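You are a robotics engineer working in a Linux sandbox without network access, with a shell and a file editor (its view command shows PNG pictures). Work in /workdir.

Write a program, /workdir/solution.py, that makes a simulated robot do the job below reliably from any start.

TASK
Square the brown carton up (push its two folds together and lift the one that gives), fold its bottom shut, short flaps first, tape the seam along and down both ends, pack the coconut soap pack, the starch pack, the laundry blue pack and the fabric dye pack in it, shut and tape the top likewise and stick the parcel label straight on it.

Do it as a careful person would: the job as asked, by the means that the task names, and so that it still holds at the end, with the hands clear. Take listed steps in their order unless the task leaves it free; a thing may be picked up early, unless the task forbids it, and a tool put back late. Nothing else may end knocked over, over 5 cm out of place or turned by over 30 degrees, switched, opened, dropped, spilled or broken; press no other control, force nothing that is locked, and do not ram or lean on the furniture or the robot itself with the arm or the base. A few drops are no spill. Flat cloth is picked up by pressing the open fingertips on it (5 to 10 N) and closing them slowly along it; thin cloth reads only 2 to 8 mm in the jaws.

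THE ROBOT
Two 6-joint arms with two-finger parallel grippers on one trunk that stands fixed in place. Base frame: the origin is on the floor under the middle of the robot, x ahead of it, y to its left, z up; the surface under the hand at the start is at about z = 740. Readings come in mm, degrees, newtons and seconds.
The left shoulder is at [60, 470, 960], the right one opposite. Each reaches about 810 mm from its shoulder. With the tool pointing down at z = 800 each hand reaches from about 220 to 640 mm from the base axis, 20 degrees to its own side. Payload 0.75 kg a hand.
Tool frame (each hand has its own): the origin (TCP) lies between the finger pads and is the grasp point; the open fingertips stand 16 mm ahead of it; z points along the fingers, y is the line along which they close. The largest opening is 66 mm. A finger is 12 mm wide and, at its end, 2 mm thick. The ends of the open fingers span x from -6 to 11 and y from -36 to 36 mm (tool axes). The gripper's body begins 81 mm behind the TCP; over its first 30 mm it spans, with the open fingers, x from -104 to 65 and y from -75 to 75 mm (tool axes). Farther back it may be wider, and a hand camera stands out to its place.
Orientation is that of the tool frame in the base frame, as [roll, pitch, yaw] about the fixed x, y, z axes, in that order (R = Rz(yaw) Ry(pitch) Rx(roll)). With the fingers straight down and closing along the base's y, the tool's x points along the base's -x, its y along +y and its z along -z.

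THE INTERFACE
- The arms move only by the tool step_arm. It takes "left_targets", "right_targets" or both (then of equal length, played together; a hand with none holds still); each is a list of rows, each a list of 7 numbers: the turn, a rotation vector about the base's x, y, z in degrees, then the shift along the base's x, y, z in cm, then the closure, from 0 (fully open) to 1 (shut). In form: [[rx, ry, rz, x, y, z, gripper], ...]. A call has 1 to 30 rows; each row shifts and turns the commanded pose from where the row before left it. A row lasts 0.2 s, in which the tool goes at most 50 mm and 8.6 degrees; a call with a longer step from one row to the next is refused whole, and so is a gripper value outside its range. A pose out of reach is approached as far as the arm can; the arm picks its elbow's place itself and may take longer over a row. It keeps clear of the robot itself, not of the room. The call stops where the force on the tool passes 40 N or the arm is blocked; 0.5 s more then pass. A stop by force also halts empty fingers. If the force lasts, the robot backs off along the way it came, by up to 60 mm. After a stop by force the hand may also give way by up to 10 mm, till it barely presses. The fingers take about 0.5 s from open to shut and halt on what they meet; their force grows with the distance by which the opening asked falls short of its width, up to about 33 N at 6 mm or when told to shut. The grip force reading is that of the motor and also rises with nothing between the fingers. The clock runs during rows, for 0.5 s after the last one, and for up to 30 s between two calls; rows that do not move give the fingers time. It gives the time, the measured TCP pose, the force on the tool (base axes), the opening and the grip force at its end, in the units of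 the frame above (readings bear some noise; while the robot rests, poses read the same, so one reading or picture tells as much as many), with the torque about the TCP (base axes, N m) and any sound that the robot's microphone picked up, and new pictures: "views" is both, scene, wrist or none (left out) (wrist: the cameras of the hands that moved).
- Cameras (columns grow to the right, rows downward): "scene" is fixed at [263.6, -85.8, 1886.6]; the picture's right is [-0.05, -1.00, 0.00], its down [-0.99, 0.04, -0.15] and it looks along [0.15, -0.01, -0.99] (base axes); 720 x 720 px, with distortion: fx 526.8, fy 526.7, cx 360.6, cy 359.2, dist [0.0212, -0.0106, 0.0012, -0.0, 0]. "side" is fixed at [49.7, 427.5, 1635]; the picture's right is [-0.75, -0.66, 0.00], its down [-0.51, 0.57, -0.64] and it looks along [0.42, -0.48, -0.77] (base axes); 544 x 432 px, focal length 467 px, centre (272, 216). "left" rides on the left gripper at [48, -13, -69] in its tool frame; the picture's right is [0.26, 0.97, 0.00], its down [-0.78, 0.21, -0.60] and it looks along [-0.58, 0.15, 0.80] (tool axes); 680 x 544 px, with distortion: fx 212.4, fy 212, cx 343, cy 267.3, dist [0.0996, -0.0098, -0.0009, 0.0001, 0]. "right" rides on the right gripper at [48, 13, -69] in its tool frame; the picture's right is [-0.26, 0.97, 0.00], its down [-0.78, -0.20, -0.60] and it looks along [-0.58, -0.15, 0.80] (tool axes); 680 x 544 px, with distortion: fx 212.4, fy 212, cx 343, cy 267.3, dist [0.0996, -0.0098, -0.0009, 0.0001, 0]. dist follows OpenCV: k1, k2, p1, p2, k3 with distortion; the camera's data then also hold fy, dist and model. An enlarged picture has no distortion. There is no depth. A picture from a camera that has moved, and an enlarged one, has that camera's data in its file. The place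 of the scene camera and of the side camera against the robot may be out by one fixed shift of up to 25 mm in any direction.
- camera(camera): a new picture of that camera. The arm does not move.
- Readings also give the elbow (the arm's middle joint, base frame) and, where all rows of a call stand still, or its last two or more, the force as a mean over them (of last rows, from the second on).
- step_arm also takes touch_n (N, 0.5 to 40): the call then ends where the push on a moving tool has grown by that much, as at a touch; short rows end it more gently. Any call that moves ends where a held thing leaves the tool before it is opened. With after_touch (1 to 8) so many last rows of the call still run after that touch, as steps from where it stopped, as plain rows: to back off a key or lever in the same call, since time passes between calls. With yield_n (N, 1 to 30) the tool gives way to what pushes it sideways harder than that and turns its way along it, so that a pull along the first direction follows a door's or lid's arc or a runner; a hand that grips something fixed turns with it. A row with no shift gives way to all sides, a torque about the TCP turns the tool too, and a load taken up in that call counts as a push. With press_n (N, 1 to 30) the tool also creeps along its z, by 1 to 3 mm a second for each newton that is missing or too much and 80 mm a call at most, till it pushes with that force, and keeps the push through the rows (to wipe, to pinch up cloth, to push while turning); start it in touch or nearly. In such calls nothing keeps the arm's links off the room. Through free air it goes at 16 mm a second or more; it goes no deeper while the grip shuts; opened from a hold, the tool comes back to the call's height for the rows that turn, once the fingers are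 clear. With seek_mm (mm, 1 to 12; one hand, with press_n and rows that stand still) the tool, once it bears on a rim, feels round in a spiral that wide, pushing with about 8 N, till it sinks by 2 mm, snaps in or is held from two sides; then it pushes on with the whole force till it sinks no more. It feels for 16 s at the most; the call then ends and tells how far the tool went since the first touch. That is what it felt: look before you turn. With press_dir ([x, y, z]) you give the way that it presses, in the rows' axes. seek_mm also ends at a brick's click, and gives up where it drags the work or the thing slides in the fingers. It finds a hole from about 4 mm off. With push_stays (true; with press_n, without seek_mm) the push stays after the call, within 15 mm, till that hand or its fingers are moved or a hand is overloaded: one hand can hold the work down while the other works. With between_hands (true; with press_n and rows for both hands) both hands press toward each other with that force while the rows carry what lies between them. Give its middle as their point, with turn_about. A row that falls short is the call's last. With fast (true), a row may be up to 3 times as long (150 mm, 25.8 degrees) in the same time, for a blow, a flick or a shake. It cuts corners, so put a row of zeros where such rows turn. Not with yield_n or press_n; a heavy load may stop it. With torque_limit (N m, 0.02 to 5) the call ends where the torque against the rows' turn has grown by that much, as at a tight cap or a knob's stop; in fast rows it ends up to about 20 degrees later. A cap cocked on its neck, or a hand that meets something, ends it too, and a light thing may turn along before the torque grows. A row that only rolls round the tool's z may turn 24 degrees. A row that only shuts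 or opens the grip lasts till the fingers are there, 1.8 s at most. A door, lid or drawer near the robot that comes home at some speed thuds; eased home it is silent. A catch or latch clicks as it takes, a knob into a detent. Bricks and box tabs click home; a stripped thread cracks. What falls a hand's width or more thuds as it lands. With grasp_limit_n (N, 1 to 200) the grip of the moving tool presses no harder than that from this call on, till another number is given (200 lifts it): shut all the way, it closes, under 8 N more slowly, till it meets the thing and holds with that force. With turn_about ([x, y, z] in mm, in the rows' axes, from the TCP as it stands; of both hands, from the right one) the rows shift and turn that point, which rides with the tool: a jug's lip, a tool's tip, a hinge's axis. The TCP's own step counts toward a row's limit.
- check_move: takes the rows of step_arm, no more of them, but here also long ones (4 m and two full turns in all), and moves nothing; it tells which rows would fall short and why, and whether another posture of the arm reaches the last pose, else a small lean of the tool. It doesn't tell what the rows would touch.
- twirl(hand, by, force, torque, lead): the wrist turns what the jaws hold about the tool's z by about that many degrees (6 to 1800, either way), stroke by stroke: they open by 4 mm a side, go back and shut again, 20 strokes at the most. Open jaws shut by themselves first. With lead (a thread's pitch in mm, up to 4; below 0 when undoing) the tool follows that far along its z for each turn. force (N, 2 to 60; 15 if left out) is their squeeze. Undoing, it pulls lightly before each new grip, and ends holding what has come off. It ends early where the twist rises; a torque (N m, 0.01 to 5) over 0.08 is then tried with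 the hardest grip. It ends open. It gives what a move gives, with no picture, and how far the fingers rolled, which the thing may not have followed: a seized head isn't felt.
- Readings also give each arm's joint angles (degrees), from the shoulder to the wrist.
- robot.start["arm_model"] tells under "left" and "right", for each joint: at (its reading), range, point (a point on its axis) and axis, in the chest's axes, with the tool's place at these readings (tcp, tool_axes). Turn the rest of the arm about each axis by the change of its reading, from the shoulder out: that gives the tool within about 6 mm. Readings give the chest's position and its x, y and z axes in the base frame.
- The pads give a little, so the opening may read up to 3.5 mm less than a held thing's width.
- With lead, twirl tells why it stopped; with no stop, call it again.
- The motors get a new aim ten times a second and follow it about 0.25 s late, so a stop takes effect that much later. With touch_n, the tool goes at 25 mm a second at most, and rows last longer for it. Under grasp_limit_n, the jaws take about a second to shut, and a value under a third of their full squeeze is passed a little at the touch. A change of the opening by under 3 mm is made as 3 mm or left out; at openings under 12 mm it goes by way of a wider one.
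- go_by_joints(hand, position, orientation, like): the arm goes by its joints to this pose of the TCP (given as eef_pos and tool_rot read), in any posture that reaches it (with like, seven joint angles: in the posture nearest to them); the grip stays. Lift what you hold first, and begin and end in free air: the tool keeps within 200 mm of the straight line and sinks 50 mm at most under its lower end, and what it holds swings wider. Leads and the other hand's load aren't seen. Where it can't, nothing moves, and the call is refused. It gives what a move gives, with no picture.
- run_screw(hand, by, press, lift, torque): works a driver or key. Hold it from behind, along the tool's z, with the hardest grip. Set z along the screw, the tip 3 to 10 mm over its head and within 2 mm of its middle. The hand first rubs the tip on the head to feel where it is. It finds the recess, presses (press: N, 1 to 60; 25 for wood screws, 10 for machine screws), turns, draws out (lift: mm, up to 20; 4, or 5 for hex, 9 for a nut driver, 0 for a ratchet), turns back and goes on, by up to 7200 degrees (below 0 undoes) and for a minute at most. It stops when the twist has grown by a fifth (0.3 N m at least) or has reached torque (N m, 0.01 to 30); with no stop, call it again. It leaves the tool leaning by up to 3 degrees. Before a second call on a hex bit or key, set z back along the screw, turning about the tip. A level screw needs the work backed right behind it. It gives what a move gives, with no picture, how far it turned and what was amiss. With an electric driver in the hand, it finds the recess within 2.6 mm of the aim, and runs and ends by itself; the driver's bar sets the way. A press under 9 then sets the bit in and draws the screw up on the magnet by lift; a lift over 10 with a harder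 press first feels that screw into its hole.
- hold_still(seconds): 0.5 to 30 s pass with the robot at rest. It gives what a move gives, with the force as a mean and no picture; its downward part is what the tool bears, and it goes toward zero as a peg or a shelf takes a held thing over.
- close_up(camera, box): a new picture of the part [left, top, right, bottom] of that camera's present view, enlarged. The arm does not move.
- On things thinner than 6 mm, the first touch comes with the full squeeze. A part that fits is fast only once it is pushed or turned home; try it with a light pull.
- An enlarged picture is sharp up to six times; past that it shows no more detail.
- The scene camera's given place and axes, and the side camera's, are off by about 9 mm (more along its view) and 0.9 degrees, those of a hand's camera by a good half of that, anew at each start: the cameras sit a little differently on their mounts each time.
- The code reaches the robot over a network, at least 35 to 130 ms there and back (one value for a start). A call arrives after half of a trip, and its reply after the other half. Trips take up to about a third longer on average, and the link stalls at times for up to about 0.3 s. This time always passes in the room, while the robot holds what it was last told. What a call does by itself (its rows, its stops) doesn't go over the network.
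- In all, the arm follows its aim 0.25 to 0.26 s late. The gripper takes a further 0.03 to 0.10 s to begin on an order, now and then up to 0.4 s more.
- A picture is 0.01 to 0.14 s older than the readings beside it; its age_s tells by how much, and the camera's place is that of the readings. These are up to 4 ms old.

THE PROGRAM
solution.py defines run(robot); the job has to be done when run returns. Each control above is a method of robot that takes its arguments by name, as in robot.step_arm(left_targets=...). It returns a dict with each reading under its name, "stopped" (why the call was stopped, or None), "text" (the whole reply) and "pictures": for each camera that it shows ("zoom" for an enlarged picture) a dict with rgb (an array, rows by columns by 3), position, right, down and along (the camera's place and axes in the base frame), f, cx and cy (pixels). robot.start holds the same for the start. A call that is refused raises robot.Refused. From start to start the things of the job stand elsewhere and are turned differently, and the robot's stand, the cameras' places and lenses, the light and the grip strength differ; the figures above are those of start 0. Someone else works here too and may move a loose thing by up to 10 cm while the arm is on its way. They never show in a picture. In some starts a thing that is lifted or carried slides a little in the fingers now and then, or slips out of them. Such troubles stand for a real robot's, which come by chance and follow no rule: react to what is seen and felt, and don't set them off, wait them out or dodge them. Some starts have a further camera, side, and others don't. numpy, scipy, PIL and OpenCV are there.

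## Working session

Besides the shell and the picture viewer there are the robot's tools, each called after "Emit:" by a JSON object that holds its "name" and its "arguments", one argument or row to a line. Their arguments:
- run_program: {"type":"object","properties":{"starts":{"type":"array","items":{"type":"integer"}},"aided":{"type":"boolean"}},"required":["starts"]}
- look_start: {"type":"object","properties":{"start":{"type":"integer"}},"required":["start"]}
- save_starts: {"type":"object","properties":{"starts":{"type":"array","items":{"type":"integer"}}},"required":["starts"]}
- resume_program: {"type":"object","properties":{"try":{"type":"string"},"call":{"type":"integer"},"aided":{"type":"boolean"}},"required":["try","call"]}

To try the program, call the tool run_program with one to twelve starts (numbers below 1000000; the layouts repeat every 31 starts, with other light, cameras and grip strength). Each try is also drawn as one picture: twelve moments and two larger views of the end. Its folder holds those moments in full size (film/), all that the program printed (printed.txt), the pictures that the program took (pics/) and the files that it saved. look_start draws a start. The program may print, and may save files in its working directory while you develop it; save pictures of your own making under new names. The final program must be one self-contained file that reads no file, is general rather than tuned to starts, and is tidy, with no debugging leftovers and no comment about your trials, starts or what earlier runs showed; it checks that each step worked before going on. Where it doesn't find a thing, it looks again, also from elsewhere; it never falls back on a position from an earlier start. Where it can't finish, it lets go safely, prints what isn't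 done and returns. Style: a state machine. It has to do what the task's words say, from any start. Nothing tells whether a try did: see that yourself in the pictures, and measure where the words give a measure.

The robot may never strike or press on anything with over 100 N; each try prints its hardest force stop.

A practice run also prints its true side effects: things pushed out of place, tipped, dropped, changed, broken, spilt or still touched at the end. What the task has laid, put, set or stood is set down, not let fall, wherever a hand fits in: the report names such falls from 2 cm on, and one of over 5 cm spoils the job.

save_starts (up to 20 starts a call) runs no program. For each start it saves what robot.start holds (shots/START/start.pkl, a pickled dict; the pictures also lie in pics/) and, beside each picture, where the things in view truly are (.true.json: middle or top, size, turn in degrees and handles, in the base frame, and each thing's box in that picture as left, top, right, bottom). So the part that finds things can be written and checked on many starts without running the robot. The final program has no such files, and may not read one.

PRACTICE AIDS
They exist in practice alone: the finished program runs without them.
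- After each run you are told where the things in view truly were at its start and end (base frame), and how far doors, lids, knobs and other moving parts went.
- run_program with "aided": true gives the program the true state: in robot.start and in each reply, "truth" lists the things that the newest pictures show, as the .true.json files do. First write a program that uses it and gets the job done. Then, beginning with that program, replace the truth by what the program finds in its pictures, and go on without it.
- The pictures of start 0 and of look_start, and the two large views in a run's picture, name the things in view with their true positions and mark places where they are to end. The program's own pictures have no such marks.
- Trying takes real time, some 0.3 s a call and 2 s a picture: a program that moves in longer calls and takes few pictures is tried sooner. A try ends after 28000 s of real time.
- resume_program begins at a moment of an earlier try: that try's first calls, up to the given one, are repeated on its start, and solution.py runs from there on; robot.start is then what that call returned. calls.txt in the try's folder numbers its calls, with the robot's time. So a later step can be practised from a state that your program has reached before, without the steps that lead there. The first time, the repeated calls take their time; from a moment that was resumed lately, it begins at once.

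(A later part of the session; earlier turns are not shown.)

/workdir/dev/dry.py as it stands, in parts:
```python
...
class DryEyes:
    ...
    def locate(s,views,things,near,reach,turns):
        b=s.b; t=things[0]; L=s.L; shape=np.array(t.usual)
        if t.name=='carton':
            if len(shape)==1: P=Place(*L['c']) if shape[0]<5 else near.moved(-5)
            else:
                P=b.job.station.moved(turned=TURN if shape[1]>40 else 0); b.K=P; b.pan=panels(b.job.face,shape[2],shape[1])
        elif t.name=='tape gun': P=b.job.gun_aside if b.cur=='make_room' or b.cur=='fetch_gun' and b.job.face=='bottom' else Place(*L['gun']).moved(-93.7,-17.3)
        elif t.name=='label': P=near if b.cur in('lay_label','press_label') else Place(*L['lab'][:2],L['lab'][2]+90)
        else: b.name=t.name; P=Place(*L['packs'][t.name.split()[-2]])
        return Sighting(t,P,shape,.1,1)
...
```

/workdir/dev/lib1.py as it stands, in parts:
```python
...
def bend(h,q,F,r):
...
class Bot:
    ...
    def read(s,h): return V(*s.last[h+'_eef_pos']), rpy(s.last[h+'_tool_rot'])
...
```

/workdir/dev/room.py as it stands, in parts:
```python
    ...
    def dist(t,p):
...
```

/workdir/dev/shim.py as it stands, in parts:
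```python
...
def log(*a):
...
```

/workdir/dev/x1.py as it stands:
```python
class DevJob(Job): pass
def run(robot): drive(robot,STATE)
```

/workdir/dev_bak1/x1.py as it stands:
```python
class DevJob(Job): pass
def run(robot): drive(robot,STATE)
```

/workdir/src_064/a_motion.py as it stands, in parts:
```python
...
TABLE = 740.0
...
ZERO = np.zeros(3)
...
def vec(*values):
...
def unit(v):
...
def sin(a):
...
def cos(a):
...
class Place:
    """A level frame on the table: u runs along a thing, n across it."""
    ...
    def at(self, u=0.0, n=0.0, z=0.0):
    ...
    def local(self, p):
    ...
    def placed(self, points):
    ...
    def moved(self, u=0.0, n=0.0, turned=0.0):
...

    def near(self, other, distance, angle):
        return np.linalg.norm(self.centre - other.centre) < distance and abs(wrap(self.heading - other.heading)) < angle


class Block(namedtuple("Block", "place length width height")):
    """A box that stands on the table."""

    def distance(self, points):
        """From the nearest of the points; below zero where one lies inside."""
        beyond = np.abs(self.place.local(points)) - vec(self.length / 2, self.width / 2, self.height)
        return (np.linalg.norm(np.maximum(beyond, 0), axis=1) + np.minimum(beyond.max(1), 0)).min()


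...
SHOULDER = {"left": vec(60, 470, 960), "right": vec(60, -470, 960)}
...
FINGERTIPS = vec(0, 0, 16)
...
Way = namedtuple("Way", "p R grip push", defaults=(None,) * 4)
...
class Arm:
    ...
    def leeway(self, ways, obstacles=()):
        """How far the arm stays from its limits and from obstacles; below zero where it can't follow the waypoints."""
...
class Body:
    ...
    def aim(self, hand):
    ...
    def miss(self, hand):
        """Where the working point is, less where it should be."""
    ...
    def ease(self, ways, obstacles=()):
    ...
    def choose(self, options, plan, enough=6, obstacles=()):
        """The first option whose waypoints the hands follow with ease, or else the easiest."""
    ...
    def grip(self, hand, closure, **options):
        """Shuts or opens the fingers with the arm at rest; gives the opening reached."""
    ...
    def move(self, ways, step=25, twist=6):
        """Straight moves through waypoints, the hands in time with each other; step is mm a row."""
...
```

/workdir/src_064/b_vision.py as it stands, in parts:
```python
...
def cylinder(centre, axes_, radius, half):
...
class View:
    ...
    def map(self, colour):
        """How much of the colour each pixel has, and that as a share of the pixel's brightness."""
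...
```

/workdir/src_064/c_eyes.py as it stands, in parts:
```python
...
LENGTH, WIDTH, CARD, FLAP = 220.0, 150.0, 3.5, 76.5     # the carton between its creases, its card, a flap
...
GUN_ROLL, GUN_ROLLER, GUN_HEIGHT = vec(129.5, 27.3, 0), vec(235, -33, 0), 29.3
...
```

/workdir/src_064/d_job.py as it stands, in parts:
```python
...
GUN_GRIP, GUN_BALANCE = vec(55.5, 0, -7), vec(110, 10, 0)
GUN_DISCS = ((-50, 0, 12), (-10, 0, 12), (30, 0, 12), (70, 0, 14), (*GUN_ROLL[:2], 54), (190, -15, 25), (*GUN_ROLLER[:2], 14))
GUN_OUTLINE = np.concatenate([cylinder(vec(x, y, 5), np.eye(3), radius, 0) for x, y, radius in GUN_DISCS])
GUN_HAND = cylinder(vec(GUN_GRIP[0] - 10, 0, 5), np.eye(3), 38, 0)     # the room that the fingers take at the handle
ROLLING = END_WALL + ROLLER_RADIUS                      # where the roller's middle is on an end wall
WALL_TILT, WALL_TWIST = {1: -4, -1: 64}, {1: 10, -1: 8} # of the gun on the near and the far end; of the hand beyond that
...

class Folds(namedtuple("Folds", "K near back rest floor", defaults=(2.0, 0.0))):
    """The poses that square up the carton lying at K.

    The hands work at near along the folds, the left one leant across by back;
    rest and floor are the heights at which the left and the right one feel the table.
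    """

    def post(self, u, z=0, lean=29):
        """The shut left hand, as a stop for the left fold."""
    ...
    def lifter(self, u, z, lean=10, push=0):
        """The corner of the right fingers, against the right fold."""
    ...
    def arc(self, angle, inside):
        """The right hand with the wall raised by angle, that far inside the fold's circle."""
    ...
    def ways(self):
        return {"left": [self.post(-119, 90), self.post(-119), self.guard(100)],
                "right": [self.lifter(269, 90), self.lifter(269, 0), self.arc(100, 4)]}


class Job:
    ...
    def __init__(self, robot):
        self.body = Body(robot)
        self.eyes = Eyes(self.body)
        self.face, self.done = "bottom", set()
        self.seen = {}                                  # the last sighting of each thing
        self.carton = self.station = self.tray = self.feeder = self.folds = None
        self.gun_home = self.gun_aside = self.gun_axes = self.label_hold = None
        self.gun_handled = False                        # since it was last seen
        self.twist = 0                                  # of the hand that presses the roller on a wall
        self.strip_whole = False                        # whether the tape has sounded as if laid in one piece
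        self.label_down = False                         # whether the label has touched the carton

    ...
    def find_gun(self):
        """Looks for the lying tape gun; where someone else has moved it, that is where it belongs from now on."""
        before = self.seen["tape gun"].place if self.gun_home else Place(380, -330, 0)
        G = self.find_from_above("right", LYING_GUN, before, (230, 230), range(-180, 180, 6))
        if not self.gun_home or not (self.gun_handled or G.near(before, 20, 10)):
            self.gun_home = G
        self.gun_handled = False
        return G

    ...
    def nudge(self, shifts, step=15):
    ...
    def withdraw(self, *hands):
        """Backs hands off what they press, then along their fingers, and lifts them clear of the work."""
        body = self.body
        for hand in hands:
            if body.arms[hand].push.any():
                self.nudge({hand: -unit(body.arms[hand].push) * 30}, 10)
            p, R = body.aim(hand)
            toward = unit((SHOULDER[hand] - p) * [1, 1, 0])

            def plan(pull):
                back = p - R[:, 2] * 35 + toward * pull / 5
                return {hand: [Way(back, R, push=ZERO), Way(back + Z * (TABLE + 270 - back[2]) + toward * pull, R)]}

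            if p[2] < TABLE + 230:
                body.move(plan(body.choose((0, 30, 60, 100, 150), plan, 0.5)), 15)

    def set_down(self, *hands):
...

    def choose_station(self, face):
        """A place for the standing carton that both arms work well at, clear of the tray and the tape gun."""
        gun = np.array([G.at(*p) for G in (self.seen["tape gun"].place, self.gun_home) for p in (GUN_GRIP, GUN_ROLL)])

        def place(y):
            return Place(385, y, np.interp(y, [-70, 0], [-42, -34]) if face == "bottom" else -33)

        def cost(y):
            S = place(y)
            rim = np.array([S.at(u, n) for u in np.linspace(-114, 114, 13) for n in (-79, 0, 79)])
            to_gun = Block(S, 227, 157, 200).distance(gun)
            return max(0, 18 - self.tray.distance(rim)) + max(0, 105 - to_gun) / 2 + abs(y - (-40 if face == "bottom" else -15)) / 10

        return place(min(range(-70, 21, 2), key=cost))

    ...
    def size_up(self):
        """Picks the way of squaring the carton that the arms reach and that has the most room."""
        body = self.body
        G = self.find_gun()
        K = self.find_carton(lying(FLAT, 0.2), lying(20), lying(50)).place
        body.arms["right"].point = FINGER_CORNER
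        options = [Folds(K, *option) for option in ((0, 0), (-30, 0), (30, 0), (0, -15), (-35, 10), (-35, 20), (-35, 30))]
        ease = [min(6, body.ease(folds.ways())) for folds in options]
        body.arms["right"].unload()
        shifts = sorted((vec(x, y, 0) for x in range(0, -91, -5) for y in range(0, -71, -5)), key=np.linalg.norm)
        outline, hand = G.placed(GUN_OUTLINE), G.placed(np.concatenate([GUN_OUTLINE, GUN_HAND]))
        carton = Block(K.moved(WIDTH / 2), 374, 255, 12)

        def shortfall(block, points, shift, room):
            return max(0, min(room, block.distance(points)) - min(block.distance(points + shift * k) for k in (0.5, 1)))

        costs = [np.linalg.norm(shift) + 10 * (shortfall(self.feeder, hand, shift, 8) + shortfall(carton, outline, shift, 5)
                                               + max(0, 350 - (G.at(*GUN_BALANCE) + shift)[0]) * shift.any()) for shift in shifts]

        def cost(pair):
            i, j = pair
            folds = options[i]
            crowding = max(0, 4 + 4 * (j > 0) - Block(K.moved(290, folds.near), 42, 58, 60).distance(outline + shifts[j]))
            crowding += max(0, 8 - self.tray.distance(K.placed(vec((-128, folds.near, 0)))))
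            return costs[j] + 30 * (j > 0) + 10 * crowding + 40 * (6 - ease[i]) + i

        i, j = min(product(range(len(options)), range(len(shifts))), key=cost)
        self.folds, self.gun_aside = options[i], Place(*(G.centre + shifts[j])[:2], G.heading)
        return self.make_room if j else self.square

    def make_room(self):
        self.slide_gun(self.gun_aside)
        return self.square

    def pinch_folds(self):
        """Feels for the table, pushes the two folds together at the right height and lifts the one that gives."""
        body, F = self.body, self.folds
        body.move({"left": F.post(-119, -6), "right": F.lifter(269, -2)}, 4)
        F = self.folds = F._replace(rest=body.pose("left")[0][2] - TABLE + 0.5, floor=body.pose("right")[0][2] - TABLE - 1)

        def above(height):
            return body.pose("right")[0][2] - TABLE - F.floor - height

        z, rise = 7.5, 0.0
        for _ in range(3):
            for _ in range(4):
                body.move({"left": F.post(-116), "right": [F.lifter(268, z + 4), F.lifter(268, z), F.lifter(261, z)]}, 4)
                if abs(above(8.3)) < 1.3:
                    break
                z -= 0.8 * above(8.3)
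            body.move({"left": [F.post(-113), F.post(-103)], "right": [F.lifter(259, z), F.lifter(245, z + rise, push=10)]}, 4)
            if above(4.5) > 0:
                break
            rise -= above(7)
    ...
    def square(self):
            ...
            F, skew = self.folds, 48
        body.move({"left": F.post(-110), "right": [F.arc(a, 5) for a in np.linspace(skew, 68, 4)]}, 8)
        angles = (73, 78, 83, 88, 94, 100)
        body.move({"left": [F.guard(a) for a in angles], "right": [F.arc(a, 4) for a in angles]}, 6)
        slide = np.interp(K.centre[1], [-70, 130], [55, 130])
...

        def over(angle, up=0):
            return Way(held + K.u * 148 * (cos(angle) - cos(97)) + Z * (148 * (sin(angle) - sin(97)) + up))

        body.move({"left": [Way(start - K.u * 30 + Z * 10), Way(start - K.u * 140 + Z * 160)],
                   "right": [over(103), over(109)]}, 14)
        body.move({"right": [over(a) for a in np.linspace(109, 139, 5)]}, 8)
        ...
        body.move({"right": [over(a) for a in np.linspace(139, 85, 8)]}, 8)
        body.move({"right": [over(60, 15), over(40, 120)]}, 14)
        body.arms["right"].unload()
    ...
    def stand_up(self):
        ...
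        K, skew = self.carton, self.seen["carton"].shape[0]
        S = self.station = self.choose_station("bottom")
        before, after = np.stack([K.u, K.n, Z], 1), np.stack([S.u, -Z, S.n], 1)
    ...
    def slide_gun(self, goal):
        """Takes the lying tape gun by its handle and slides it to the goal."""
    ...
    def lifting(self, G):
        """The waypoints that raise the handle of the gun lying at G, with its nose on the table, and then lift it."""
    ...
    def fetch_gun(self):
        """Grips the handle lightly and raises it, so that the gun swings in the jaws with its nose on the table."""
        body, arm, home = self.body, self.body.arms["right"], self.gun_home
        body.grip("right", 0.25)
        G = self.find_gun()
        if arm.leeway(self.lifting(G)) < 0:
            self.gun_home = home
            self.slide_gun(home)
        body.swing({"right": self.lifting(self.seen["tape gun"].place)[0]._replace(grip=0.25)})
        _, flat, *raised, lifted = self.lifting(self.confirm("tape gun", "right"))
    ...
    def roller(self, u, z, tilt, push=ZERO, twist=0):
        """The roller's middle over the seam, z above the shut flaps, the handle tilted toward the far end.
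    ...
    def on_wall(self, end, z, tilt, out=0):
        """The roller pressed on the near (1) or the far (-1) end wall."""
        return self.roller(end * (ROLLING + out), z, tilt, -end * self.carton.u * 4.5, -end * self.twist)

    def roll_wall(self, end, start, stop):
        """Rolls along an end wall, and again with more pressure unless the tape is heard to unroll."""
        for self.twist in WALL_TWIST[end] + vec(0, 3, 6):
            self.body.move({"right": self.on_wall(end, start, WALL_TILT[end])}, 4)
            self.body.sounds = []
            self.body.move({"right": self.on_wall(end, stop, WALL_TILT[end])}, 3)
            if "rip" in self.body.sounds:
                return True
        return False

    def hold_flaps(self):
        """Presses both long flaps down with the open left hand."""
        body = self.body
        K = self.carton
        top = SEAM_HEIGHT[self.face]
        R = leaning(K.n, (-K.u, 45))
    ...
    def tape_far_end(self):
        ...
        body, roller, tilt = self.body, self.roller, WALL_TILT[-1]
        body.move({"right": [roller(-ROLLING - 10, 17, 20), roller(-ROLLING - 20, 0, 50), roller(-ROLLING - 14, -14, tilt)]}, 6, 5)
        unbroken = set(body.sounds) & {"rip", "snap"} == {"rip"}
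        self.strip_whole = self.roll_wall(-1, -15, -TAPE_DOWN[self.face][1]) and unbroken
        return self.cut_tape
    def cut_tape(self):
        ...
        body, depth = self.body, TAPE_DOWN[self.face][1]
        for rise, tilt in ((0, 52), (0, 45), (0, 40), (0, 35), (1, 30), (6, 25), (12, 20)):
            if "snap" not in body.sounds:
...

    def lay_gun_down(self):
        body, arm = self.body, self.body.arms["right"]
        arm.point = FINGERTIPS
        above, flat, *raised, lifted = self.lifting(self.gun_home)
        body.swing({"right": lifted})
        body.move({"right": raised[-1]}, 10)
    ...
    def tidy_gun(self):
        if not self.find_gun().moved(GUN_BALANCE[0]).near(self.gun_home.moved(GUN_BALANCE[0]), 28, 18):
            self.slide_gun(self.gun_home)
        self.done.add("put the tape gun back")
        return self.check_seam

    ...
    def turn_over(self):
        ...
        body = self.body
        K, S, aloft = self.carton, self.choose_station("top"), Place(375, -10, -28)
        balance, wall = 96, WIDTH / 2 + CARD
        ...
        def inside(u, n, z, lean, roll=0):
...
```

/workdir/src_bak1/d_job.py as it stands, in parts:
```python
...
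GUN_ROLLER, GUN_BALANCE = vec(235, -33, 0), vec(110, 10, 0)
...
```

```bash
cd /workdir
python3 - <<'E'
import re
def sub(f,a,b,n=1):
    s=open(f).read(); assert s.count(a)>=1,(f,a); 
    if n: assert s.count(a)==n,(a,s.count(a))
    open(f,'w').write(s.replace(a,b))
A,D='src/a_motion.py','src/d_job.py'
sub(A,'''    def distance(self, points):
        """From the nearest of the points; below zero where one lies inside."""
        beyond = np.abs(self.place.local(points)) - vec(self.length / 2, self.width / 2, self.height)
        return (np.linalg.norm(np.maximum(beyond, 0), axis=1) + np.minimum(beyond.max(1), 0)).min()''',
'''    def distance(self, points, radii=0):
        """From the nearest of the balls round these points; below zero where one reaches inside."""
        beyond = np.abs(self.place.local(points)) - vec(self.length / 2, self.width / 2, self.height)
        return (np.linalg.norm(np.maximum(beyond, 0), axis=1) + np.minimum(beyond.max(1), 0) - radii).min()''')
sub(D,'''GUN_DISCS = ((-50, 0, 12), (-10, 0, 12), (30, 0, 12), (70, 0, 14), (*GUN_ROLL[:2], 54), (190, -15, 25), (*GUN_ROLLER[:2], 14))
GUN_OUTLINE = np.concatenate([cylinder(vec(x, y, 5), np.eye(3), radius, 0) for x, y, radius in GUN_DISCS])
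GUN_HAND = cylinder(vec(GUN_GRIP[0] - 10, 0, 5), np.eye(3), 38, 0)     # the room that the fingers take at the handle
''','''GUN_DISCS = vec((-50, 0, 12), (-10, 0, 12), (30, 0, 12), (70, 0, 14), (*GUN_ROLL[:2], 54), (190, -15, 25), (*GUN_ROLLER[:2], 14))
GUN_FINGERS = vec((GUN_GRIP[0] - 10, 0, 38))            # the room that they take at the handle, as a disc likewise
''')
sub(D,'''        outline, hand = G.placed(GUN_OUTLINE), G.placed(np.concatenate([GUN_OUTLINE, GUN_HAND]))
        carton = Block(K.moved(WIDTH / 2), 374, 255, 12)

        def shortfall(block, points, shift, room):
            return max(0, min(room, block.distance(points)) - min(block.distance(points + shift * k) for k in (0.5, 1)))

        costs = [np.linalg.norm(shift) + 10 * (shortfall(self.feeder, hand, shift, 8) + shortfall(carton, outline, shift, 5)
                                               + max(0, 350 - (G.at(*GUN_BALANCE) + shift)[0]) * shift.any()) for shift in shifts]
''','''        carton, held = Block(K.moved(WIDTH / 2), 374, 255, 60), np.concatenate([GUN_DISCS, GUN_FINGERS])

        def room(block, discs, shift):
            return block.distance(G.placed(discs * [1, 1, 0]) + shift, discs[:, 2])

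        def shortfall(block, discs, shift, wanted):
            return max(0, min(wanted, room(block, discs, ZERO)) - min(room(block, discs, shift * k) for k in (0.5, 1)))

        costs = [np.linalg.norm(shift) + 10 * (shortfall(self.feeder, held, shift, 8) + shortfall(carton, GUN_DISCS, shift, 5)
                                               + max(0, 350 - (G.at(*GUN_BALANCE) + shift)[0]) * shift.any()) for shift in shifts]
''')
sub(D,'''Block(K.moved(290, folds.near), 42, 58, 60).distance(outline + shifts[j]))''','''room(Block(K.moved(290, folds.near), 42, 58, 60), GUN_DISCS, shifts[j]))''')
sub(D,'''        options = [Folds(K, *option) for option in ((0, 0),''','''        felt = self.folds[3:] if self.folds else ()
        options = [Folds(K, *option, *felt) for option in ((0, 0),''')
sub(D,'''        body.move({"left": F.post(-119, -6), "right": F.lifter(269, -2)}, 4)
''','''        body.move({"left": F.post(-119, -6 - body.miss("left")[2]), "right": F.lifter(269, -4 - body.miss("right")[2])}, 4)
''')
sub(D,'''[F.arc(a, 5) for a in np.linspace(skew, 68, 4)]''','''[F.arc(a, 8) for a in np.linspace(skew, 68, 4)]''')
sub(D,'''"right": [F.arc(a, 4) for a in angles]}, 6)''','''"right": [F.arc(a, 8) for a in angles]}, 6)''')
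sub(D,'''self.arc(100, 4)]}''','''self.arc(100, 8)]}''')
sub(D,'''        def over(angle, up=0):
            return Way(held + K.u * 148 * (cos(angle) - cos(97)) + Z * (148 * (sin(angle) - sin(97)) + up))
''','''        def over(angle, up=0):
            """The right fingers bear down in the fold's notch, or else the carton would slide rather than bend."""
            radius = np.interp(angle, [85, 100], [148, 144])
            return Way(held + K.u * (radius * cos(angle) - 148 * cos(97)) + Z * (radius * sin(angle) - 148 * sin(97) + up))
''')
sub(D,'''        body.move({"right": [over(60, 15), over(40, 120)]}, 14)''','''        body.move({"right": [over(60, 19), over(40, 124)]}, 14)''')
sub(D,'''            if body.arms[hand].push.any():
                self.nudge({hand: -unit(body.arms[hand].push) * 30}, 10)
            p, R = body.aim(hand)
            toward = unit((SHOULDER[hand] - p) * [1, 1, 0])

            def plan(pull):
                back = p - R[:, 2] * 35 + toward * pull / 5
                return {hand: [Way(back, R, push=ZERO), Way(back + Z * (TABLE + 270 - back[2]) + toward * pull, R)]}

            if p[2] < TABLE + 230:
                body.move(plan(body.choose((0, 30, 60, 100, 150), plan, 0.5)), 15)
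''','''            (p, R), push = body.aim(hand), body.arms[hand].push
            toward = unit((SHOULDER[hand] - p) * [1, 1, 0])

            def plan(pull):
                free = p - unit(push) * 30 + toward * pull / 5 if push.any() else p
                back = free - R[:, 2] * 35 + toward * pull / 5
                high = back + Z * max(0, TABLE + 270 - back[2]) + toward * pull
                return {hand: [Way(way, R, push=ZERO) for way in (free, back, high)][0 if push.any() else 1:]}

            if p[2] < TABLE + 230 or push.any():
                body.move(plan(body.choose((0, 30, 60, 100, 150, 220), plan, 0.5)), 13)
''')
E
grep -n "GUN_DISCS\|GUN_OUTLINE\|GUN_HAND" src/*.py dev/*.py | cut -c1-80
cat > v/show1.txt <<'E'
E
timeout 500 python3 dev/dry.py dev/x1.py "TURN=8;TWIST=15;SHOW='((job.gun_aside.centre-job.gun_home.centre)[:2].round().astype(int).tolist(),int(job.choose_station(\"bottom\").centre[1]),int(job.choose_station(\"top\").centre[1]),job.folds[1:3])'" > v/dry.txt 2>&1; head -c 3500 v/dry.txt
```

```text
src/d_job.py:14:GUN_DISCS = vec((-50, 0, 12), (-10, 0, 12), (30, 0, 12), (70, 0,
src/d_job.py:277:        carton, held = Block(K.moved(WIDTH / 2), 374, 255, 60),
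src/d_job.py:285:        costs = [np.linalg.norm(shift) + 10 * (shortfall(self.f
src/d_job.py:291:            crowding = max(0, 4 + 4 * (j > 0) - room(Block(K.mo
src/d_job.py:550:        arm.load = [cylinder(handle + self.gun_axes @ vec(x, y,
0 ([0, 0], -46, -36, (0, 0)) | 1 ([0, 0], -40, -16, (0, 0)) | 2 ([0, 0], -40, -16, (-30, 0)) | 3 ([-70, -30], -40, -16, (30, 0)) | 4 ([0, 0], -40, -16, (-35, 10)) | 5 ([0, 0], -40, -16, (-30, 0)) | 6 ([0, 0], -40, -16, (0, 0)) | 7 ([0, -35], -40, -16, (-35, 10)) | 8 round_edge bottom fabric dye pack the right arm can't go straight to [471. -44. 940.]
8 ([0, -50], -2, -2, (-30, 0)) | 9 start_tape bottom fabric dye pack the right arm can't reach [529. -50. 944.]
9 ([0, -30], 20, 20, (-30, 0)) | 10 ([0, 0], -40, -16, (-30, 0)) | 11 ([0, 0], -40, -16, (-35, 10)) | 12 ([0, 0], -40, -16, (30, 0)) | 13 ([0, 0], -40, -16, (0, 0)) | 14 start_tape bottom fabric dye pack the right arm can't reach [529. -54. 944.]
14 ([0, 0], 16, 16, (-35, 10)) | 15 ([0, 0], -40, -16, (-35, 10)) | 16 ([0, 0], -40, -16, (0, 0)) | 17 ([-70, -10], -40, -16, (30, 0)) | 18 ([0, -50], -34, -16, (-35, 10)) | 19 ([0, 0], -40, -16, (0, 0)) | 20 start_tape bottom fabric dye pack the right arm can't reach [529. -52. 944.]
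20 ([0, -55], 18, 18, (0, 0)) | 21 ([0, 0], -40, -16, (0, 0)) | 22 ([0, 0], -40, -16, (0, 0)) | 23 round_edge bottom fabric dye pack the right arm can't go straight to [471. -44. 940.]
23 ([-20, -45], -2, -2, (0, 0)) | 24 ([0, 0], -40, -16, (0, 0)) | 25 start_tape bottom fabric dye pack the right arm can't reach [529. -50. 944.]
25 ([0, -65], 20, 20, (-30, 0)) | 26 ([-45, -50], -40, -16, (30, 0)) | 27 ([0, 0], -40, -16, (-35, 10)) | 28 ([0, 0], -40, -16, (0, 0)) | 29 ([0, -15], -40, -16, (-35, 10)) | 30 ([0, 0], -40, -16, (-30, 0)) | t 818.4000000000003 pics 157
calibrateB reach 597(12) q3 140(19) marg 12(23) q5 22(5) gap 671(0) low 82(30) 
surveyB reach 525(0) q3 109(0) marg 35(0) q5 80(0) low 303(0) 
size_upB reach 473(0) q3 111(0) marg 38(0) q5 80(0) gap 551(0) low 303(0) 
squareB reach 591(20) q3 150(25) marg 10(1) q5 14(25) gap 211(23) low 49(7) 
stand_upB reach 570(7) q3 132(11) marg 7(11) q5 21(11) gap 438(1) low 11(22) 
fold_short_flapsB reach 592(9) q3 124(9) marg 24(9) q5 41(14) gap -4(9) low 164(9) box 18(9) 
fold_long_flapsB reach 603(14) q3 124(9) marg 14(14) q5 31(9) gap 23(14) low 210(9) box 37(1) 
fetch_gunB reach 565(30) q3 147(3) marg 2(12) q5 10(26) low 89(6) box 39(10) 
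hold_flapsB reach 514(0) q3 106(14) marg 37(0) q5 34(9) low 199(1) box 50(14) 
start_tapeB reach 597(8) q3 104(3) marg 9(1) q5 57(0) gap 72(1) low 199(1) box 14(1) ('right', array([144., -17., 152.]), 'fabric dye pack')
round_edgeB reach 580(18) q3 74(0) marg 37(18) q5 53(0) gap 34(0) low 199(1) 
shift_holdB reach 501(0) q3 96(18) marg 38(0) q5 29(18) gap 34(0) low 202(1) 
tape_seamB reach 525(18) q3 77(0) marg 54(18) q5 53(0) gap 18(18) low 211(0) 
tape_far_endB reach 565(18) q3 74(0) marg 20(18) q5 57(0) gap 12(0) low 93(0) 
cut_tapeB reach 548(18) q3 71(0) marg 23(18) q5 74(18) gap 38(1) low 105(0) 
clear_seamB reach 570(18) q3 107(18) marg 36(18) q5 49(18) low 180(1) box -1(1) ('right', array([ -7.,  -0., 149.]), 'fabric dye pack')
lay_gun_downB reach 569(18) q3 135(19) marg 2(12) q5 12(19) low 87(6) box -2(1) ('right', array([193., -18., 313.]), 'fabric dye pack')
tidy_gunB reach 490(30) q3 129(19) marg 16(1) q5 39(19) low 216(28) box 64(27) 
check_seamB reach 482(30) q3 121(18) marg 32(0) q5 77(0) gap 492(10) low 285(0) box 184(27) 
turn_overB reach 556(0) q3 129(0) marg 13(0) q5 43(0) gap 151(0) low 61(0) box 48(18) 
turn_overT reach 563(0) q3 130(0) marg 8(0) q5 38(1) gap 152(0) low 60(0) box 69(0) 
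spread_flapsT reach 556(1) q3 122(1) marg 29(1) q5 22(1) gap 51(0)
```

```bash
cd /workdir && cat > v/ed.py <<'E'
def sub(f,a,b,n=1):
    s=open(f).read(); assert s.count(a)>=1,(f,a)
    if n: assert s.count(a)==n,(a,s.count(a))
    open(f,'w').write(s.replace(a,b))
A,B,C,D,M='src/a_motion.py','src/b_vision.py','src/c_eyes.py','src/d_job.py','src/e_machine.py'
E
python3 - <<'E'
exec(open('v/ed.py').read())
sub(D,'''GUN_FINGERS = vec((GUN_GRIP[0] - 10, 0, 38))            # the room that they take at the handle, as a disc likewise
''','''GUN_FINGERS = vec((GUN_GRIP[0] - 10, 0, 38))            # the room that they take at the handle, as a disc likewise
GUN_BERTH = vec((*GUN_GRIP[:2], 105), (*GUN_ROLL[:2], 105))     # the room that hands need between it and the carton
''')
sub(D,'''class Folds(namedtuple(''','''def room(block, G, discs):
    """The gap between a block and discs (x, y, radius) that go with a thing at G."""
    return block.distance(G.placed(discs * [1, 1, 0]), discs[:, 2])


class Folds(namedtuple(''')
sub(D,'''    def choose_station(self, face):
        """A place for the standing carton that both arms work well at, clear of the tray and the tape gun."""
        gun = np.array([G.at(*p) for G in (self.seen["tape gun"].place, self.gun_home) for p in (GUN_GRIP, GUN_ROLL)])

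        def place(y):''','''    def choose_station(self, face, *guns):
        """A place for the standing carton that both arms work well at, clear of the tray and of these places of the gun."""
        def place(y):''')
sub(D,'''            to_gun = Block(S, 227, 157, 200).distance(gun)
            return max(0, 18 - self.tray.distance(rim)) + max(0, 105 - to_gun) / 2 + abs(y - (-40 if face == "bottom" else -15)) / 10
''','''            crowding = max([0, *[-room(Block(S, 227, 157, 200), G, GUN_BERTH) for G in guns]])
            return max(0, 18 - self.tray.distance(rim)) + crowding / 2 + abs(y - (-40 if face == "bottom" else -15)) / 10
''')
a=open(D).read(); i=a.index('        shifts = sorted((vec(x, y, 0)'); j=a.index('    def make_room(self)')
a=a[:i]+'''        shifts = sorted((vec(x, y, 0) for x in range(0, -91, -5) for y in range(0, -91, -5)), key=np.linalg.norm)
        flat, upright = Block(K.moved(WIDTH / 2), 374, 255, 60), Block(self.choose_station("bottom"), 227, 157, 200)
        held = np.concatenate([GUN_DISCS, GUN_FINGERS])

        def shortfall(block, discs, shift, wanted):
            least = min(room(block, G.shifted(shift * k), discs) for k in (0.5, 1))
            return max(0, min(wanted, room(block, G, discs)) - least)

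        def effort(shift):
            cramped = shortfall(self.feeder, held, shift, 8) + shortfall(flat, GUN_DISCS, shift, 5)
            cramped += max(0, 350 - G.shifted(shift).at(*GUN_BALANCE)[0]) * shift.any()
            return np.linalg.norm(shift) + 30 * shift.any() + 10 * cramped + 5 * max(0, -5 - room(upright, G.shifted(shift), GUN_BERTH))

        efforts = [effort(shift) for shift in shifts]

        def cost(pair):
            i, j = pair
            folds = options[i]
            crowding = max(0, 4 + 4 * (j > 0) - room(Block(K.moved(290, folds.near), 42, 58, 60), G.shifted(shifts[j]), GUN_DISCS))
            crowding += max(0, 8 - self.tray.distance(K.placed(vec((-128, folds.near, 0)))))
            return efforts[j] + 10 * crowding + 40 * (6 - ease[i]) + i

        i, j = min(product(range(len(options)), range(len(shifts))), key=cost)
        self.folds, self.gun_aside = options[i], G.shifted(shifts[j])
        return self.make_room if j else self.square

'''+a[j:]
open(D,'w').write(a)
sub(A,'''    def near(self, other, distance, angle):''','''    def shifted(self, by):
        return Place(*(self.centre + by)[:2], self.heading)

    def near(self, other, distance, angle):''')
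sub(D,'''self.station = self.choose_station("bottom")''','''self.station = self.choose_station("bottom", self.gun_aside)''')
sub(D,'''self.carton, self.choose_station("top"), Place''','''self.carton, self.choose_station("top", self.gun_aside, self.gun_home), Place''')
sub(D,'''        if not self.gun_home or not (self.gun_handled or G.near(before, 20, 10)):
            self.gun_home = G
''','''        if not self.gun_home or not (self.gun_handled or G.near(before, 20, 10)):
            self.gun_home = self.gun_aside = G
''')
sub(D,'''        body, arm, home = self.body, self.body.arms["right"], self.gun_home
        body.grip("right", 0.25)
        G = self.find_gun()
        if arm.leeway(self.lifting(G)) < 0:
            self.gun_home = home
            self.slide_gun(home)
''','''        body, arm, places = self.body, self.body.arms["right"], (self.gun_home, self.gun_aside)
        body.grip("right", 0.25)
        G = self.find_gun()
        if arm.leeway(self.lifting(G)) < 0:
            self.gun_home, self.gun_aside = places
            self.slide_gun(self.gun_aside)
''')
sub(D,'''    def lay_gun_down(self):
        body, arm = self.body, self.body.arms["right"]
        arm.point = FINGERTIPS
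        above, flat, *raised, lifted = self.lifting(self.gun_home)
''','''    def gun_rest(self):
        """The gun stays aside for as long as the carton stands bottom up."""
        return self.gun_aside if self.face == "bottom" else self.gun_home

    def lay_gun_down(self):
        body, arm = self.body, self.body.arms["right"]
        arm.point = FINGERTIPS
        above, flat, *raised, lifted = self.lifting(self.gun_rest())
''')
sub(D,'''        if not self.find_gun().moved(GUN_BALANCE[0]).near(self.gun_home.moved(GUN_BALANCE[0]), 28, 18):
            self.slide_gun(self.gun_home)
        self.done.add("put the tape gun back")
''','''        if not self.find_gun().moved(GUN_BALANCE[0]).near(self.gun_rest().moved(GUN_BALANCE[0]), 28, 18):
            self.slide_gun(self.gun_rest())
        if self.gun_rest().near(self.gun_home, 10, 5):
            self.done.add("put the tape gun back")
''')
# walls
sub(D,'''        """The roller pressed on the near (1) or the far (-1) end wall."""
        return self.roller(end * (ROLLING + out), z, tilt, -end * self.carton.u * 4.5, -end * self.twist)

    def roll_wall(self, end, start, stop):
        """Rolls along an end wall, and again with more pressure unless the tape is heard to unroll."""
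        for self.twist in WALL_TWIST[end] + vec(0, 3, 6):
            self.body.move({"right": self.on_wall(end, start, WALL_TILT[end])}, 4)
            self.body.sounds = []
            self.body.move({"right": self.on_wall(end, stop, WALL_TILT[end])}, 3)
            if "rip" in self.body.sounds:
                return True
        return False
''','''        """The roller pressed on the near (1) or the far (-1) end wall."""
        return self.roller(end * (ROLLING + out), z + self.droop, tilt, -end * self.carton.u * 4.5, -end * self.twist)

    def roll_wall(self, end, start, stop):
        """Rolls along an end wall, and again with more pressure unless the tape is heard to unroll."""
        body, tilt = self.body, WALL_TILT[end]
        for twist in WALL_TWIST[end] + vec(0, 3, 6):
            self.twist = self.droop = 0
            landing = [self.roller(end * (ROLLING + 14), start, tilt), self.on_wall(end, start, tilt)]
            self.twist = twist
            body.move({"right": [*landing, self.on_wall(end, start, tilt)]}, 4)
            self.droop = np.clip(-4 - body.miss("right")[2], 0, 8)
            body.sounds = []
            body.move({"right": self.on_wall(end, stop, tilt)}, 3)
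            if "rip" in body.sounds and body.miss("right")[2] < 12:
                return True
        return False
''')
sub(D,'''        self.twist = 0                                  # of the hand that presses the roller on a wall
''','''        self.twist = self.droop = 0                     # of the hand that presses the roller on a wall
''')
sub(D,'''roller(-ROLLING - 14, -14, tilt)]}, 6, 5)''','''roller(-ROLLING - 14, -23, tilt)]}, 6, 5)''')
sub(D,'''self.roll_wall(-1, -15, ''','''self.roll_wall(-1, -23, ''')
sub(D,'''((0, 52), (0, 45), (0, 40), (0, 35), (1, 30), (6, 25), (12, 20))''','''((3, 52), (3, 45), (3, 40), (3, 35), (4, 30), (7, 25), (12, 20))''')
E
sed -i "s/b.job.gun_aside if b.cur=='make_room' or b.cur=='fetch_gun' and b.job.face=='bottom' else/b.job.gun_aside if b.cur in('make_room','fetch_gun') or b.cur=='tidy_gun' and b.job.face=='bottom' else/" dev/dry.py
timeout 500 python3 dev/dry.py dev/x1.py "TURN=8;TWIST=15;SHOW='((job.gun_aside.centre-job.gun_home.centre)[:2].round().astype(int).tolist(),int(job.choose_station(\"bottom\",job.gun_aside).centre[1]),int(job.station.centre[1]))'" > v/dry.txt 2>&1; cat v/dry.txt | cut -c1-1500 | grep -v "^calib\|^survey\|^size_up\|^check\|^tidy\|^hold_\|^shift\|_pack\|spread"
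```

```text
0 ([0, 0], -46, -36) | 1 ([0, 0], -40, -16) | 2 ([0, 0], -40, -16) | 3 ([-70, -30], -40, -16) | 4 ([0, 0], -40, -16) | 5 ([0, 0], -40, -16) | 6 ([0, 0], -40, -16) | 7 ([0, -35], -40, -16) | 8 ([0, -50], -40, -2) | 9 ([0, -75], -36, 20) | 10 ([0, 0], -40, -16) | 11 ([0, 0], -40, -16) | 12 ([0, 0], -40, -16) | 13 ([0, 0], -40, -16) | 14 lay_label top fabric dye pack the right arm can't go straight to [478.   4. 947.]
14 ([0, -35], -20, 16) | 15 ([0, 0], -40, -16) | 16 ([0, 0], -40, -16) | 17 ([-70, -10], -40, -16) | 18 ([0, -50], -40, -16) | 19 ([0, 0], -40, -16) | 20 ([0, -55], -40, 18) | 21 ([0, 0], -40, -16) | 22 ([0, 0], -40, -16) | 23 ([-20, -45], -40, -2) | 24 ([0, 0], -40, -16) | 25 lay_label top fabric dye pack the right arm can't go straight to [478.   8. 947.]
25 ([0, -75], -32, 20) | 26 ([-45, -50], -40, -16) | 27 ([0, 0], -40, -16) | 28 ([0, 0], -40, -16) | 29 ([0, -15], -40, -16) | 30 ([0, 0], -40, -16) | t 819.2000000000002 pics 157
squareB reach 601(14) q3 150(25) marg 8(14) q5 14(25) gap 211(14) low 49(7) 
stand_upB reach 570(7) q3 132(11) marg 7(11) q5 21(11) gap 438(1) low 11(22) 
fold_short_flapsB reach 600(14) q3 122(14) marg 21(14) q5 52(0) gap 3(1) low 182(1) box 25(25) 
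fold_long_flapsB reach 576(14) q3 122(14) marg 23(14) q5 37(14) gap 23(1) low 210(9) box 37(1) 
fetch_gunB reach 565(30) q3 147(3) marg 2(12) q5 10(26) low 89(6) box 39(10) 
start_tapeB reach 582(14) q3 104(3) marg 9(1) q5 55(0) gap 72(1) low 199(1) box 14(1) ('right', array([144., -17., 152.]), 'fabric dye pack')
round_edgeB reach 591(14) q3 74(0) marg 32(14) q5 53(0) gap 34(0) low 199(1) 
tape_seamB reach 535(14) q3 77(0) marg 52(14) q5 53(0) gap 18(25) low 211(25) 
tape_far_endB reach 565(14) q3 74(0) marg 20(14) q5 57(0) gap 12(0) low 93(0) 
cut_tapeB reach 551(14) q3 70(0) marg 22(14) q5 73(14) gap 37(9) low 106(14) 
clear_seamB reach 581(14) q3 107(14) marg 35(14) q5 48(14) low 182(0) box -1(1) ('right', array([ -7.,  -0., 149.]), 'fabric dye pack')
lay_gun_downB reach 579(14) q3 147(3) marg 2(12) q5 9(26) low 87(6) box -2(1) ('right', array([193., -18., 313.]), 'fabric dye pack')
turn_overB reach 556(0) q3 129(0) marg 13(0) q5 43(0) gap 151(0) low 61(0) box 48(14) 
turn_overT reach 563(0) q3 130(0) marg 8(0) q5 35(9) gap 152(14) low 60(14) box 69(0) 
fold_short_flapsT reach 596(9) q3 124(9) marg 16(9) q5 46(14) gap 1(9) low 105(20) box 26(14) 
fold_long_flapsT reach 585(9) q3 124(9) marg 10(9) q5 21(9) gap 23(0) low 137(0) box 49(20) 
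fetch_gunT reach 565(30) q3 147(3) marg 2(12) q5 10(26) low 89(6) box 74(27) 
start_tapeT reach 582(9) q3 104(3) marg 9(11) q5 52(0) gap 72(9) low 125(0) box 22(1) 
round_edgeT reach 590(9) q3 83(0) marg 24(9) q5 41(0) gap 34(8) low 125(0) 
tape_seamT reach 527(9) q3 90(0) marg 45(9) q5 39(0) gap 18(8) low 138(14) 
tape_far_endT reach 571(9) q3 89(0) marg 10(9) q5 41(0) gap 12(8) low 26(1) 
cut_tapeT reach 562(9) q3 86(0) marg 13(9) q5 65(0) gap 34(8) low 39(1) 
clear_seamT reach 574(9) q3 117(9) marg 27(9) q5 37(0) low 114(8) box -1(9) ('right', array([ -7.,   0., 149.]), 'fabric dye pack')
lay_gun_downT reach 572(25) q3 135(19) marg 2(12) q5 12(19) low 87(6) box 15(1) 
fetch_labelT reach 495(0) q3 158(16) marg 6(10) q5 31(2) gap 438(0) low 39(8) box 217(6) hand 194(14) feed 36(16) tab 40(8) 
lay_labelT reach 593(6) q3 124(9) marg 5(25) q5 30(13) gap 26(20) low 59(1) box 86(20) hand -1(16) feed 177(14) tab 87(13) 
press_labelT reach 546(0) q3 124(9) marg 24(0) q5 35(9) gap 321(9) low 153(9) box 47(8) hand 370(9) feed 211(22) tab 284(9) 
make_roomB reach 490(25) q3 143(3) marg 33(3) q5 16(3) low 70(7) 
```

```bash
cd /workdir && python3 - <<'E'
exec(open('v/ed.py').read())
sub(D,'''GUN_BERTH = vec((*GUN_GRIP[:2], 105), (*GUN_ROLL[:2], 105))     # the room that hands need between it and the carton
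''','''BERTH = {"bottom": 105, "top": 85}                      # that its grip and its roll need from the standing carton
''')
sub(D,'''class Folds(namedtuple(''','''def crowding(K, face, G):
    """How much too near the gun lying at G is to the carton standing at K."""
    return max(0, BERTH[face] - Block(K, 227, 157, 200).distance(G.placed(vec(GUN_GRIP, GUN_ROLL))))


class Folds(namedtuple(''')
sub(D,'''    def choose_station(self, face, *guns):
        """A place for the standing carton that both arms work well at, clear of the tray and of these places of the gun."""''',
'''    def choose_station(self, face, gun=None):
        """A place for the standing carton that both arms work well at, clear of the tray and of the gun."""''')
sub(D,'''            crowding = max([0, *[-room(Block(S, 227, 157, 200), G, GUN_BERTH) for G in guns]])
            return max(0, 18 - self.tray.distance(rim)) + crowding / 2 + abs(y - (-40 if face == "bottom" else -15)) / 10
''','''            cramped = max(0, 18 - self.tray.distance(rim)) + (crowding(S, face, gun) / 2 if gun else 0)
            return cramped + abs(y - (-40 if face == "bottom" else -15)) / 10
''')
sub(D,'''        flat, upright = Block(K.moved(WIDTH / 2), 374, 255, 60), Block(self.choose_station("bottom"), 227, 157, 200)
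        held = np.concatenate([GUN_DISCS, GUN_FINGERS])
''','''        flat, station = Block(K.moved(WIDTH / 2), 374, 255, 60), self.choose_station("bottom")
        held = np.concatenate([GUN_DISCS, GUN_FINGERS])
''')
sub(D,'''5 * max(0, -5 - room(upright, G.shifted(shift), GUN_BERTH))''','''5 * max(0, crowding(station, "bottom", G.shifted(shift)) - 5)''')
sub(D,'''            crowding = max(0, 4 + 4''','''            cramped = max(0, 4 + 4''')
sub(D,'''            crowding += max(0, 8''','''            cramped += max(0, 8''')
sub(D,'''efforts[j] + 10 * crowding''','''efforts[j] + 10 * cramped''')
sub(D,'''self.choose_station("top", self.gun_aside, self.gun_home)''','''self.choose_station("top", self.near_home(28))''')
sub(D,'''    def gun_rest(self):
        """The gun stays aside for as long as the carton stands bottom up."""
        return self.gun_aside if self.face == "bottom" else self.gun_home
''','''    def near_home(self, within):
        """The gun's place on the way from where it belongs to where it was slid aside."""
        way = self.gun_aside.centre - self.gun_home.centre
        return self.gun_home.shifted(way * min(1, within / (np.linalg.norm(way) + 1)))

    def gun_rest(self):
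        """The gun stays aside while the carton stands bottom up; then it goes as near home as the carton allows."""
        if self.face == "bottom":
            return self.gun_aside
        return min(map(self.near_home, (0, 7, 14, 21, 28)), key=lambda G: crowding(self.carton, "top", G))
''')
sub(D,'''        if not self.find_gun().moved(GUN_BALANCE[0]).near(self.gun_rest().moved(GUN_BALANCE[0]), 28, 18):
            self.slide_gun(self.gun_rest())
        if self.gun_rest().near(self.gun_home, 10, 5):
            self.done.add("put the tape gun back")
''','''        def near(G, goal, distance):
            return G.moved(GUN_BALANCE[0]).near(goal.moved(GUN_BALANCE[0]), distance, 18)

        rest = self.gun_rest()
        if not near(self.find_gun(), rest, 28 if rest.near(self.gun_home, 10, 5) else 14):
            self.slide_gun(rest)
        if near(self.seen["tape gun"].place, self.gun_home, 45):
            self.done.add("put the tape gun back")
''')
E
sed -i "s/b.job.gun_aside if b.cur in('make_room','fetch_gun') or b.cur=='tidy_gun' and b.job.face=='bottom' else/b.job.gun_aside if b.cur in('make_room','fetch_gun') else b.job.gun_rest() if b.cur=='tidy_gun' else/" dev/dry.py
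timeout 500 python3 dev/dry.py dev/x1.py "TURN=8;TWIST=15;USE=(0,3,8,9,14,17,18,20,23,25,26);SHOW='((job.gun_aside.centre-job.gun_home.centre)[:2].round().astype(int).tolist(),int(job.choose_station(\"bottom\",job.gun_aside).centre[1]),int(job.station.centre[1]),(job.gun_rest().centre-job.gun_home.centre)[1].round())'" > v/dry.txt 2>&1; cat v/dry.txt | cut -c1-1500 | grep "|\|T reach" | grep -v "^check\|^tidy\|^hold_\|^shift\|_pack\|spread\|^tape_\|^cut"; awk '/== stand_up/{exit} /== square/{p=1} p' runs/064_start45/log.txt | cut -c1-120 | tail -16
```

```text
0 ([0, 0], -46, -36, np.float64(0.0)) | 3 ([-70, -30], -40, -16, np.float64(0.0)) | 8 ([0, -50], -40, -16, np.float64(0.0)) | 9 ([0, -75], -36, -10, np.float64(-28.0)) | 14 ([0, -35], -20, -16, np.float64(-14.0)) | 17 ([-70, -10], -40, -16, np.float64(0.0)) | 18 ([0, -50], -40, -16, np.float64(0.0)) | 20 ([0, -55], -40, -16, np.float64(-14.0)) | 23 ([-20, -45], -40, -16, np.float64(0.0)) | 25 ([0, -75], -32, -6, np.float64(-28.0)) | 26 ([-45, -50], -40, -16, np.float64(0.0)) | t 842.3 pics 160
turn_overT reach 563(0) q3 130(0) marg 8(0) q5 37(25) gap 152(0) low 60(0) box 69(0) 
fold_short_flapsT reach 592(25) q3 123(25) marg 18(25) q5 47(0) gap 3(25) low 111(9) box 27(3) 
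fold_long_flapsT reach 568(25) q3 123(25) marg 16(25) q5 22(25) gap 23(9) low 137(0) box 49(9) 
fetch_gunT reach 524(18) q3 147(3) marg 2(0) q5 10(26) low 89(25) box 68(14) 
start_tapeT reach 570(25) q3 104(3) marg 10(0) q5 52(0) gap 72(25) low 125(0) box 40(3) 
round_edgeT reach 577(25) q3 83(0) marg 29(25) q5 41(0) gap 34(25) low 125(0) 
clear_seamT reach 559(25) q3 114(25) marg 32(25) q5 37(0) low 114(0) box -1(25) ('right', array([ -7.,   0., 149.]), 'fabric dye pack')
lay_gun_downT reach 558(25) q3 131(3) marg 2(26) q5 14(26) low 87(17) box 40(20) 
fetch_labelT reach 495(0) q3 156(9) marg 9(14) q5 34(18) gap 438(0) low 39(8) box 199(14) hand 165(14) feed 39(8) tab 40(8) 
lay_labelT reach 597(25) q3 123(25) marg 6(25) q5 30(8) gap 28(8) low 59(3) box 86(25) hand 2(8) feed 152(14) tab 87(8) 
press_labelT reach 546(0) q3 123(25) marg 24(0) q5 37(25) gap 321(3) low 153(9) box 47(0) hand 370(3) feed 212(26) tab 284(0) 
 conf#69 carton [442 134] -90 [2] s1.00 d0.2 err [-0.2 0.2] 0.0 | bW178
 conf#70 tape gu [351 -235] -1 s0.93 d7.0 err [0.2 1.8] -1.0
#71 l p[404 255 747] e[-4 1 -1] F[-7 3 7] g0 r p[402 -134 750] e[-4 1 1] F[2 2 4] g13
#72 l p[408 253 741] e[1 -1 5] F[-18 14 29] g0 r p[401 -135 740] e[-4 -1 2] F[-6 -6 8] g12
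#73 l p[408 251 742] e[0 0 1] F[0 1 -8] g0 r p[404 -126 747] e[-1 0 0] F[-8 -9 4] g13
#74 l p[411 246 741] e[3 8 0] F[-9 18 14] g0 r p[409 -118 746] e[3 -8 0] F[-10 -26 6] g13
#75 r p[408 -116 763] e[2 -11 -6] F[0 -19 -7] g13
#76 l p[411 248 741] e[3 6 0] F[9 -1 -4] g0 r p[411 -95 827] e[6 -9 -2] F[1 -5 -6] g13
#77 l p[409 250 741] e[1 5 0] F[4 1 -5] g0 r p[408 -32 878] e[2 -2 2] F[-11 -14 0] g13
#78 l p[405 262 796] e[-3 3 -3] F[4 -1 -10] g0 r p[409 48 893] e[3 -2 7] F[-14 -20 -1] g13
#79 l p[408 133 797] e[1 4 -2] F[-7 9 6] g0 r p[408 -78 893] e[2 2 7] F[10 9 4] g13
#80 l p[409 270 959] e[1 1 -1] F[1 -2 -7] g0 r p[408 -45 891] e[2 4 11] F[-8 -10 7] g13
#81 r p[408 17 841] e[2 3 4] F[-10 -14 2] g13
#83 r p[407 -109 886] e[2 2 -1] F[13 10 -1] g13
#84 r p[406 -210 954] e[2 2 0] F[0 1 -7] g13
 see#88 carton [439 42] -92 [86] s0.95 d0.2 err [-2.2 -0. ] -0.2 | bW94 lW86 rW86
```

```bash
cd /workdir && cat > dev/jumps.py <<'E'
import re,sys,glob,math
for f in sorted(glob.glob(f'runs/{sys.argv[1]}_*/log.txt')):
    last={}; out=[]; st=''
    for l in open(f):
        if l.startswith('=='): st=l.split()[1]
        m=re.match(r' *(see|conf)#(\d+) (.{5,7}) \[(-?\d+) (-?\d+)\]',l)
        if m:
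            n=m[3]; p=(int(m[4]),int(m[5]))
            if n in last and math.dist(p,last[n][0])>12 and not (n.startswith('carton') and st in('square','stand_up','turn_over') and m[1]=='see') and not(n.startswith('tape') and st=='make_room') and not (n.startswith('label') and st!='fetch_label'): out.append(f'{n[:4]}@{st}#{m[2]}:{math.dist(p,last[n][0]):.0f}')
            last[n]=(p,st)
    print(f.split('/')[1],*out)
E
python3 dev/jumps.py 064; python3 dev/jumps.py 061; cat runs/064_start50/printed.txt | head; ls runs/064_start50 | grep -v "^L\|^p[0-9]"; grep -h -i "someone\|moved" runs/06[14]*/calls.txt | head -3
```

```text
064_start40
064_start43 cart@size_up#62:29
064_start44 cart@size_up#64:14
064_start45 cart@size_up#65:19
064_start47 cart@size_up#64:31
064_start49 cart@size_up#63:13 tape@tidy_gun#242:34 laun@fetch_pack#347:51
064_start50 cart@size_up#63:15
064_start51 cart@size_up#63:30 tape@size_up#104:12
064_start52 cart@size_up#64:35
064_start53 cart@size_up#63:21
064_start56 cart@size_up#63:14 tape@size_up#82:15 tape@size_up#128:13
064_start57 cart@size_up#64:22 tape@size_up#82:16 tape@tidy_gun#260:25
061_start0 cart@size_up#63:12 cart@shift_hold#164:45 cart@recover:tape_seam#169:45 cart@recover:tape_seam#177:13
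061_start1 tape@size_up#63:198 tape@tidy_gun#191:22 tape@tidy_gun#416:21
061_start11 cart@size_up#62:18
061_start17 tape@tidy_gun#178:76 cart@check_seam#182:17 tape@fetch_gun#185:289 tape@fetch_gun#188:289 cart@check_seam#231:14 cart@check_seam#276:17
061_start2 cart@size_up#63:24 laun@fetch_pack#286:57
061_start3 cart@size_up#64:15 tape@size_up#82:12 tape@tidy_gun#220:42
061_start4 cart@size_up#64:15
061_start5
061_start6 cart@size_up#64:21
061_start7 tape@tidy_gun#200:37
061_start8
061_start9 cart@size_up#63:22 cart@fold_short_flaps#132:39
fetch_pack: stopped in row 6 (left hand): the held thing left the tool; the commanded pose is now the measured one.
clear_seam: the tape was not laid and cut in one piece.
clear_seam: the tape was not laid and cut in one piece.
clear_seam: the tape was not laid and cut in one piece.
clear_seam: the tape was not laid and cut in one piece.
calls.txt
film
film.png
log.txt
looks.pkl
pics
printed.txt
solution.py
states.pkl
```

```bash
cd /workdir && python3 mk.py dev/x1.py && timeout 560 python3 dev/fake.py 25 2>&1 | tail -8 | cut -c1-200
```

```text
#271 grip r 0.40 -> 22 F0 1.0s
#272 r p[420 -276 880] e[5 2 13] F[0 0 0] g22
 see#275 tape gu [355 -203] -0 s0.79 d0.2 
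TROUBLE tidy_gun the tape gun did not slide to its place
== give_up:tidy_gun @276 t455
== end @277 t458
UNDONE ['tape the bottom', 'pack the coconut soap pack', 'pack the starch pack', 'pack the laundry blue pack', 'pack the fabric dye pack', 'fold the top shut', 'tape the top', 'put the tape gun back',
cpu 25.546263933181763
```

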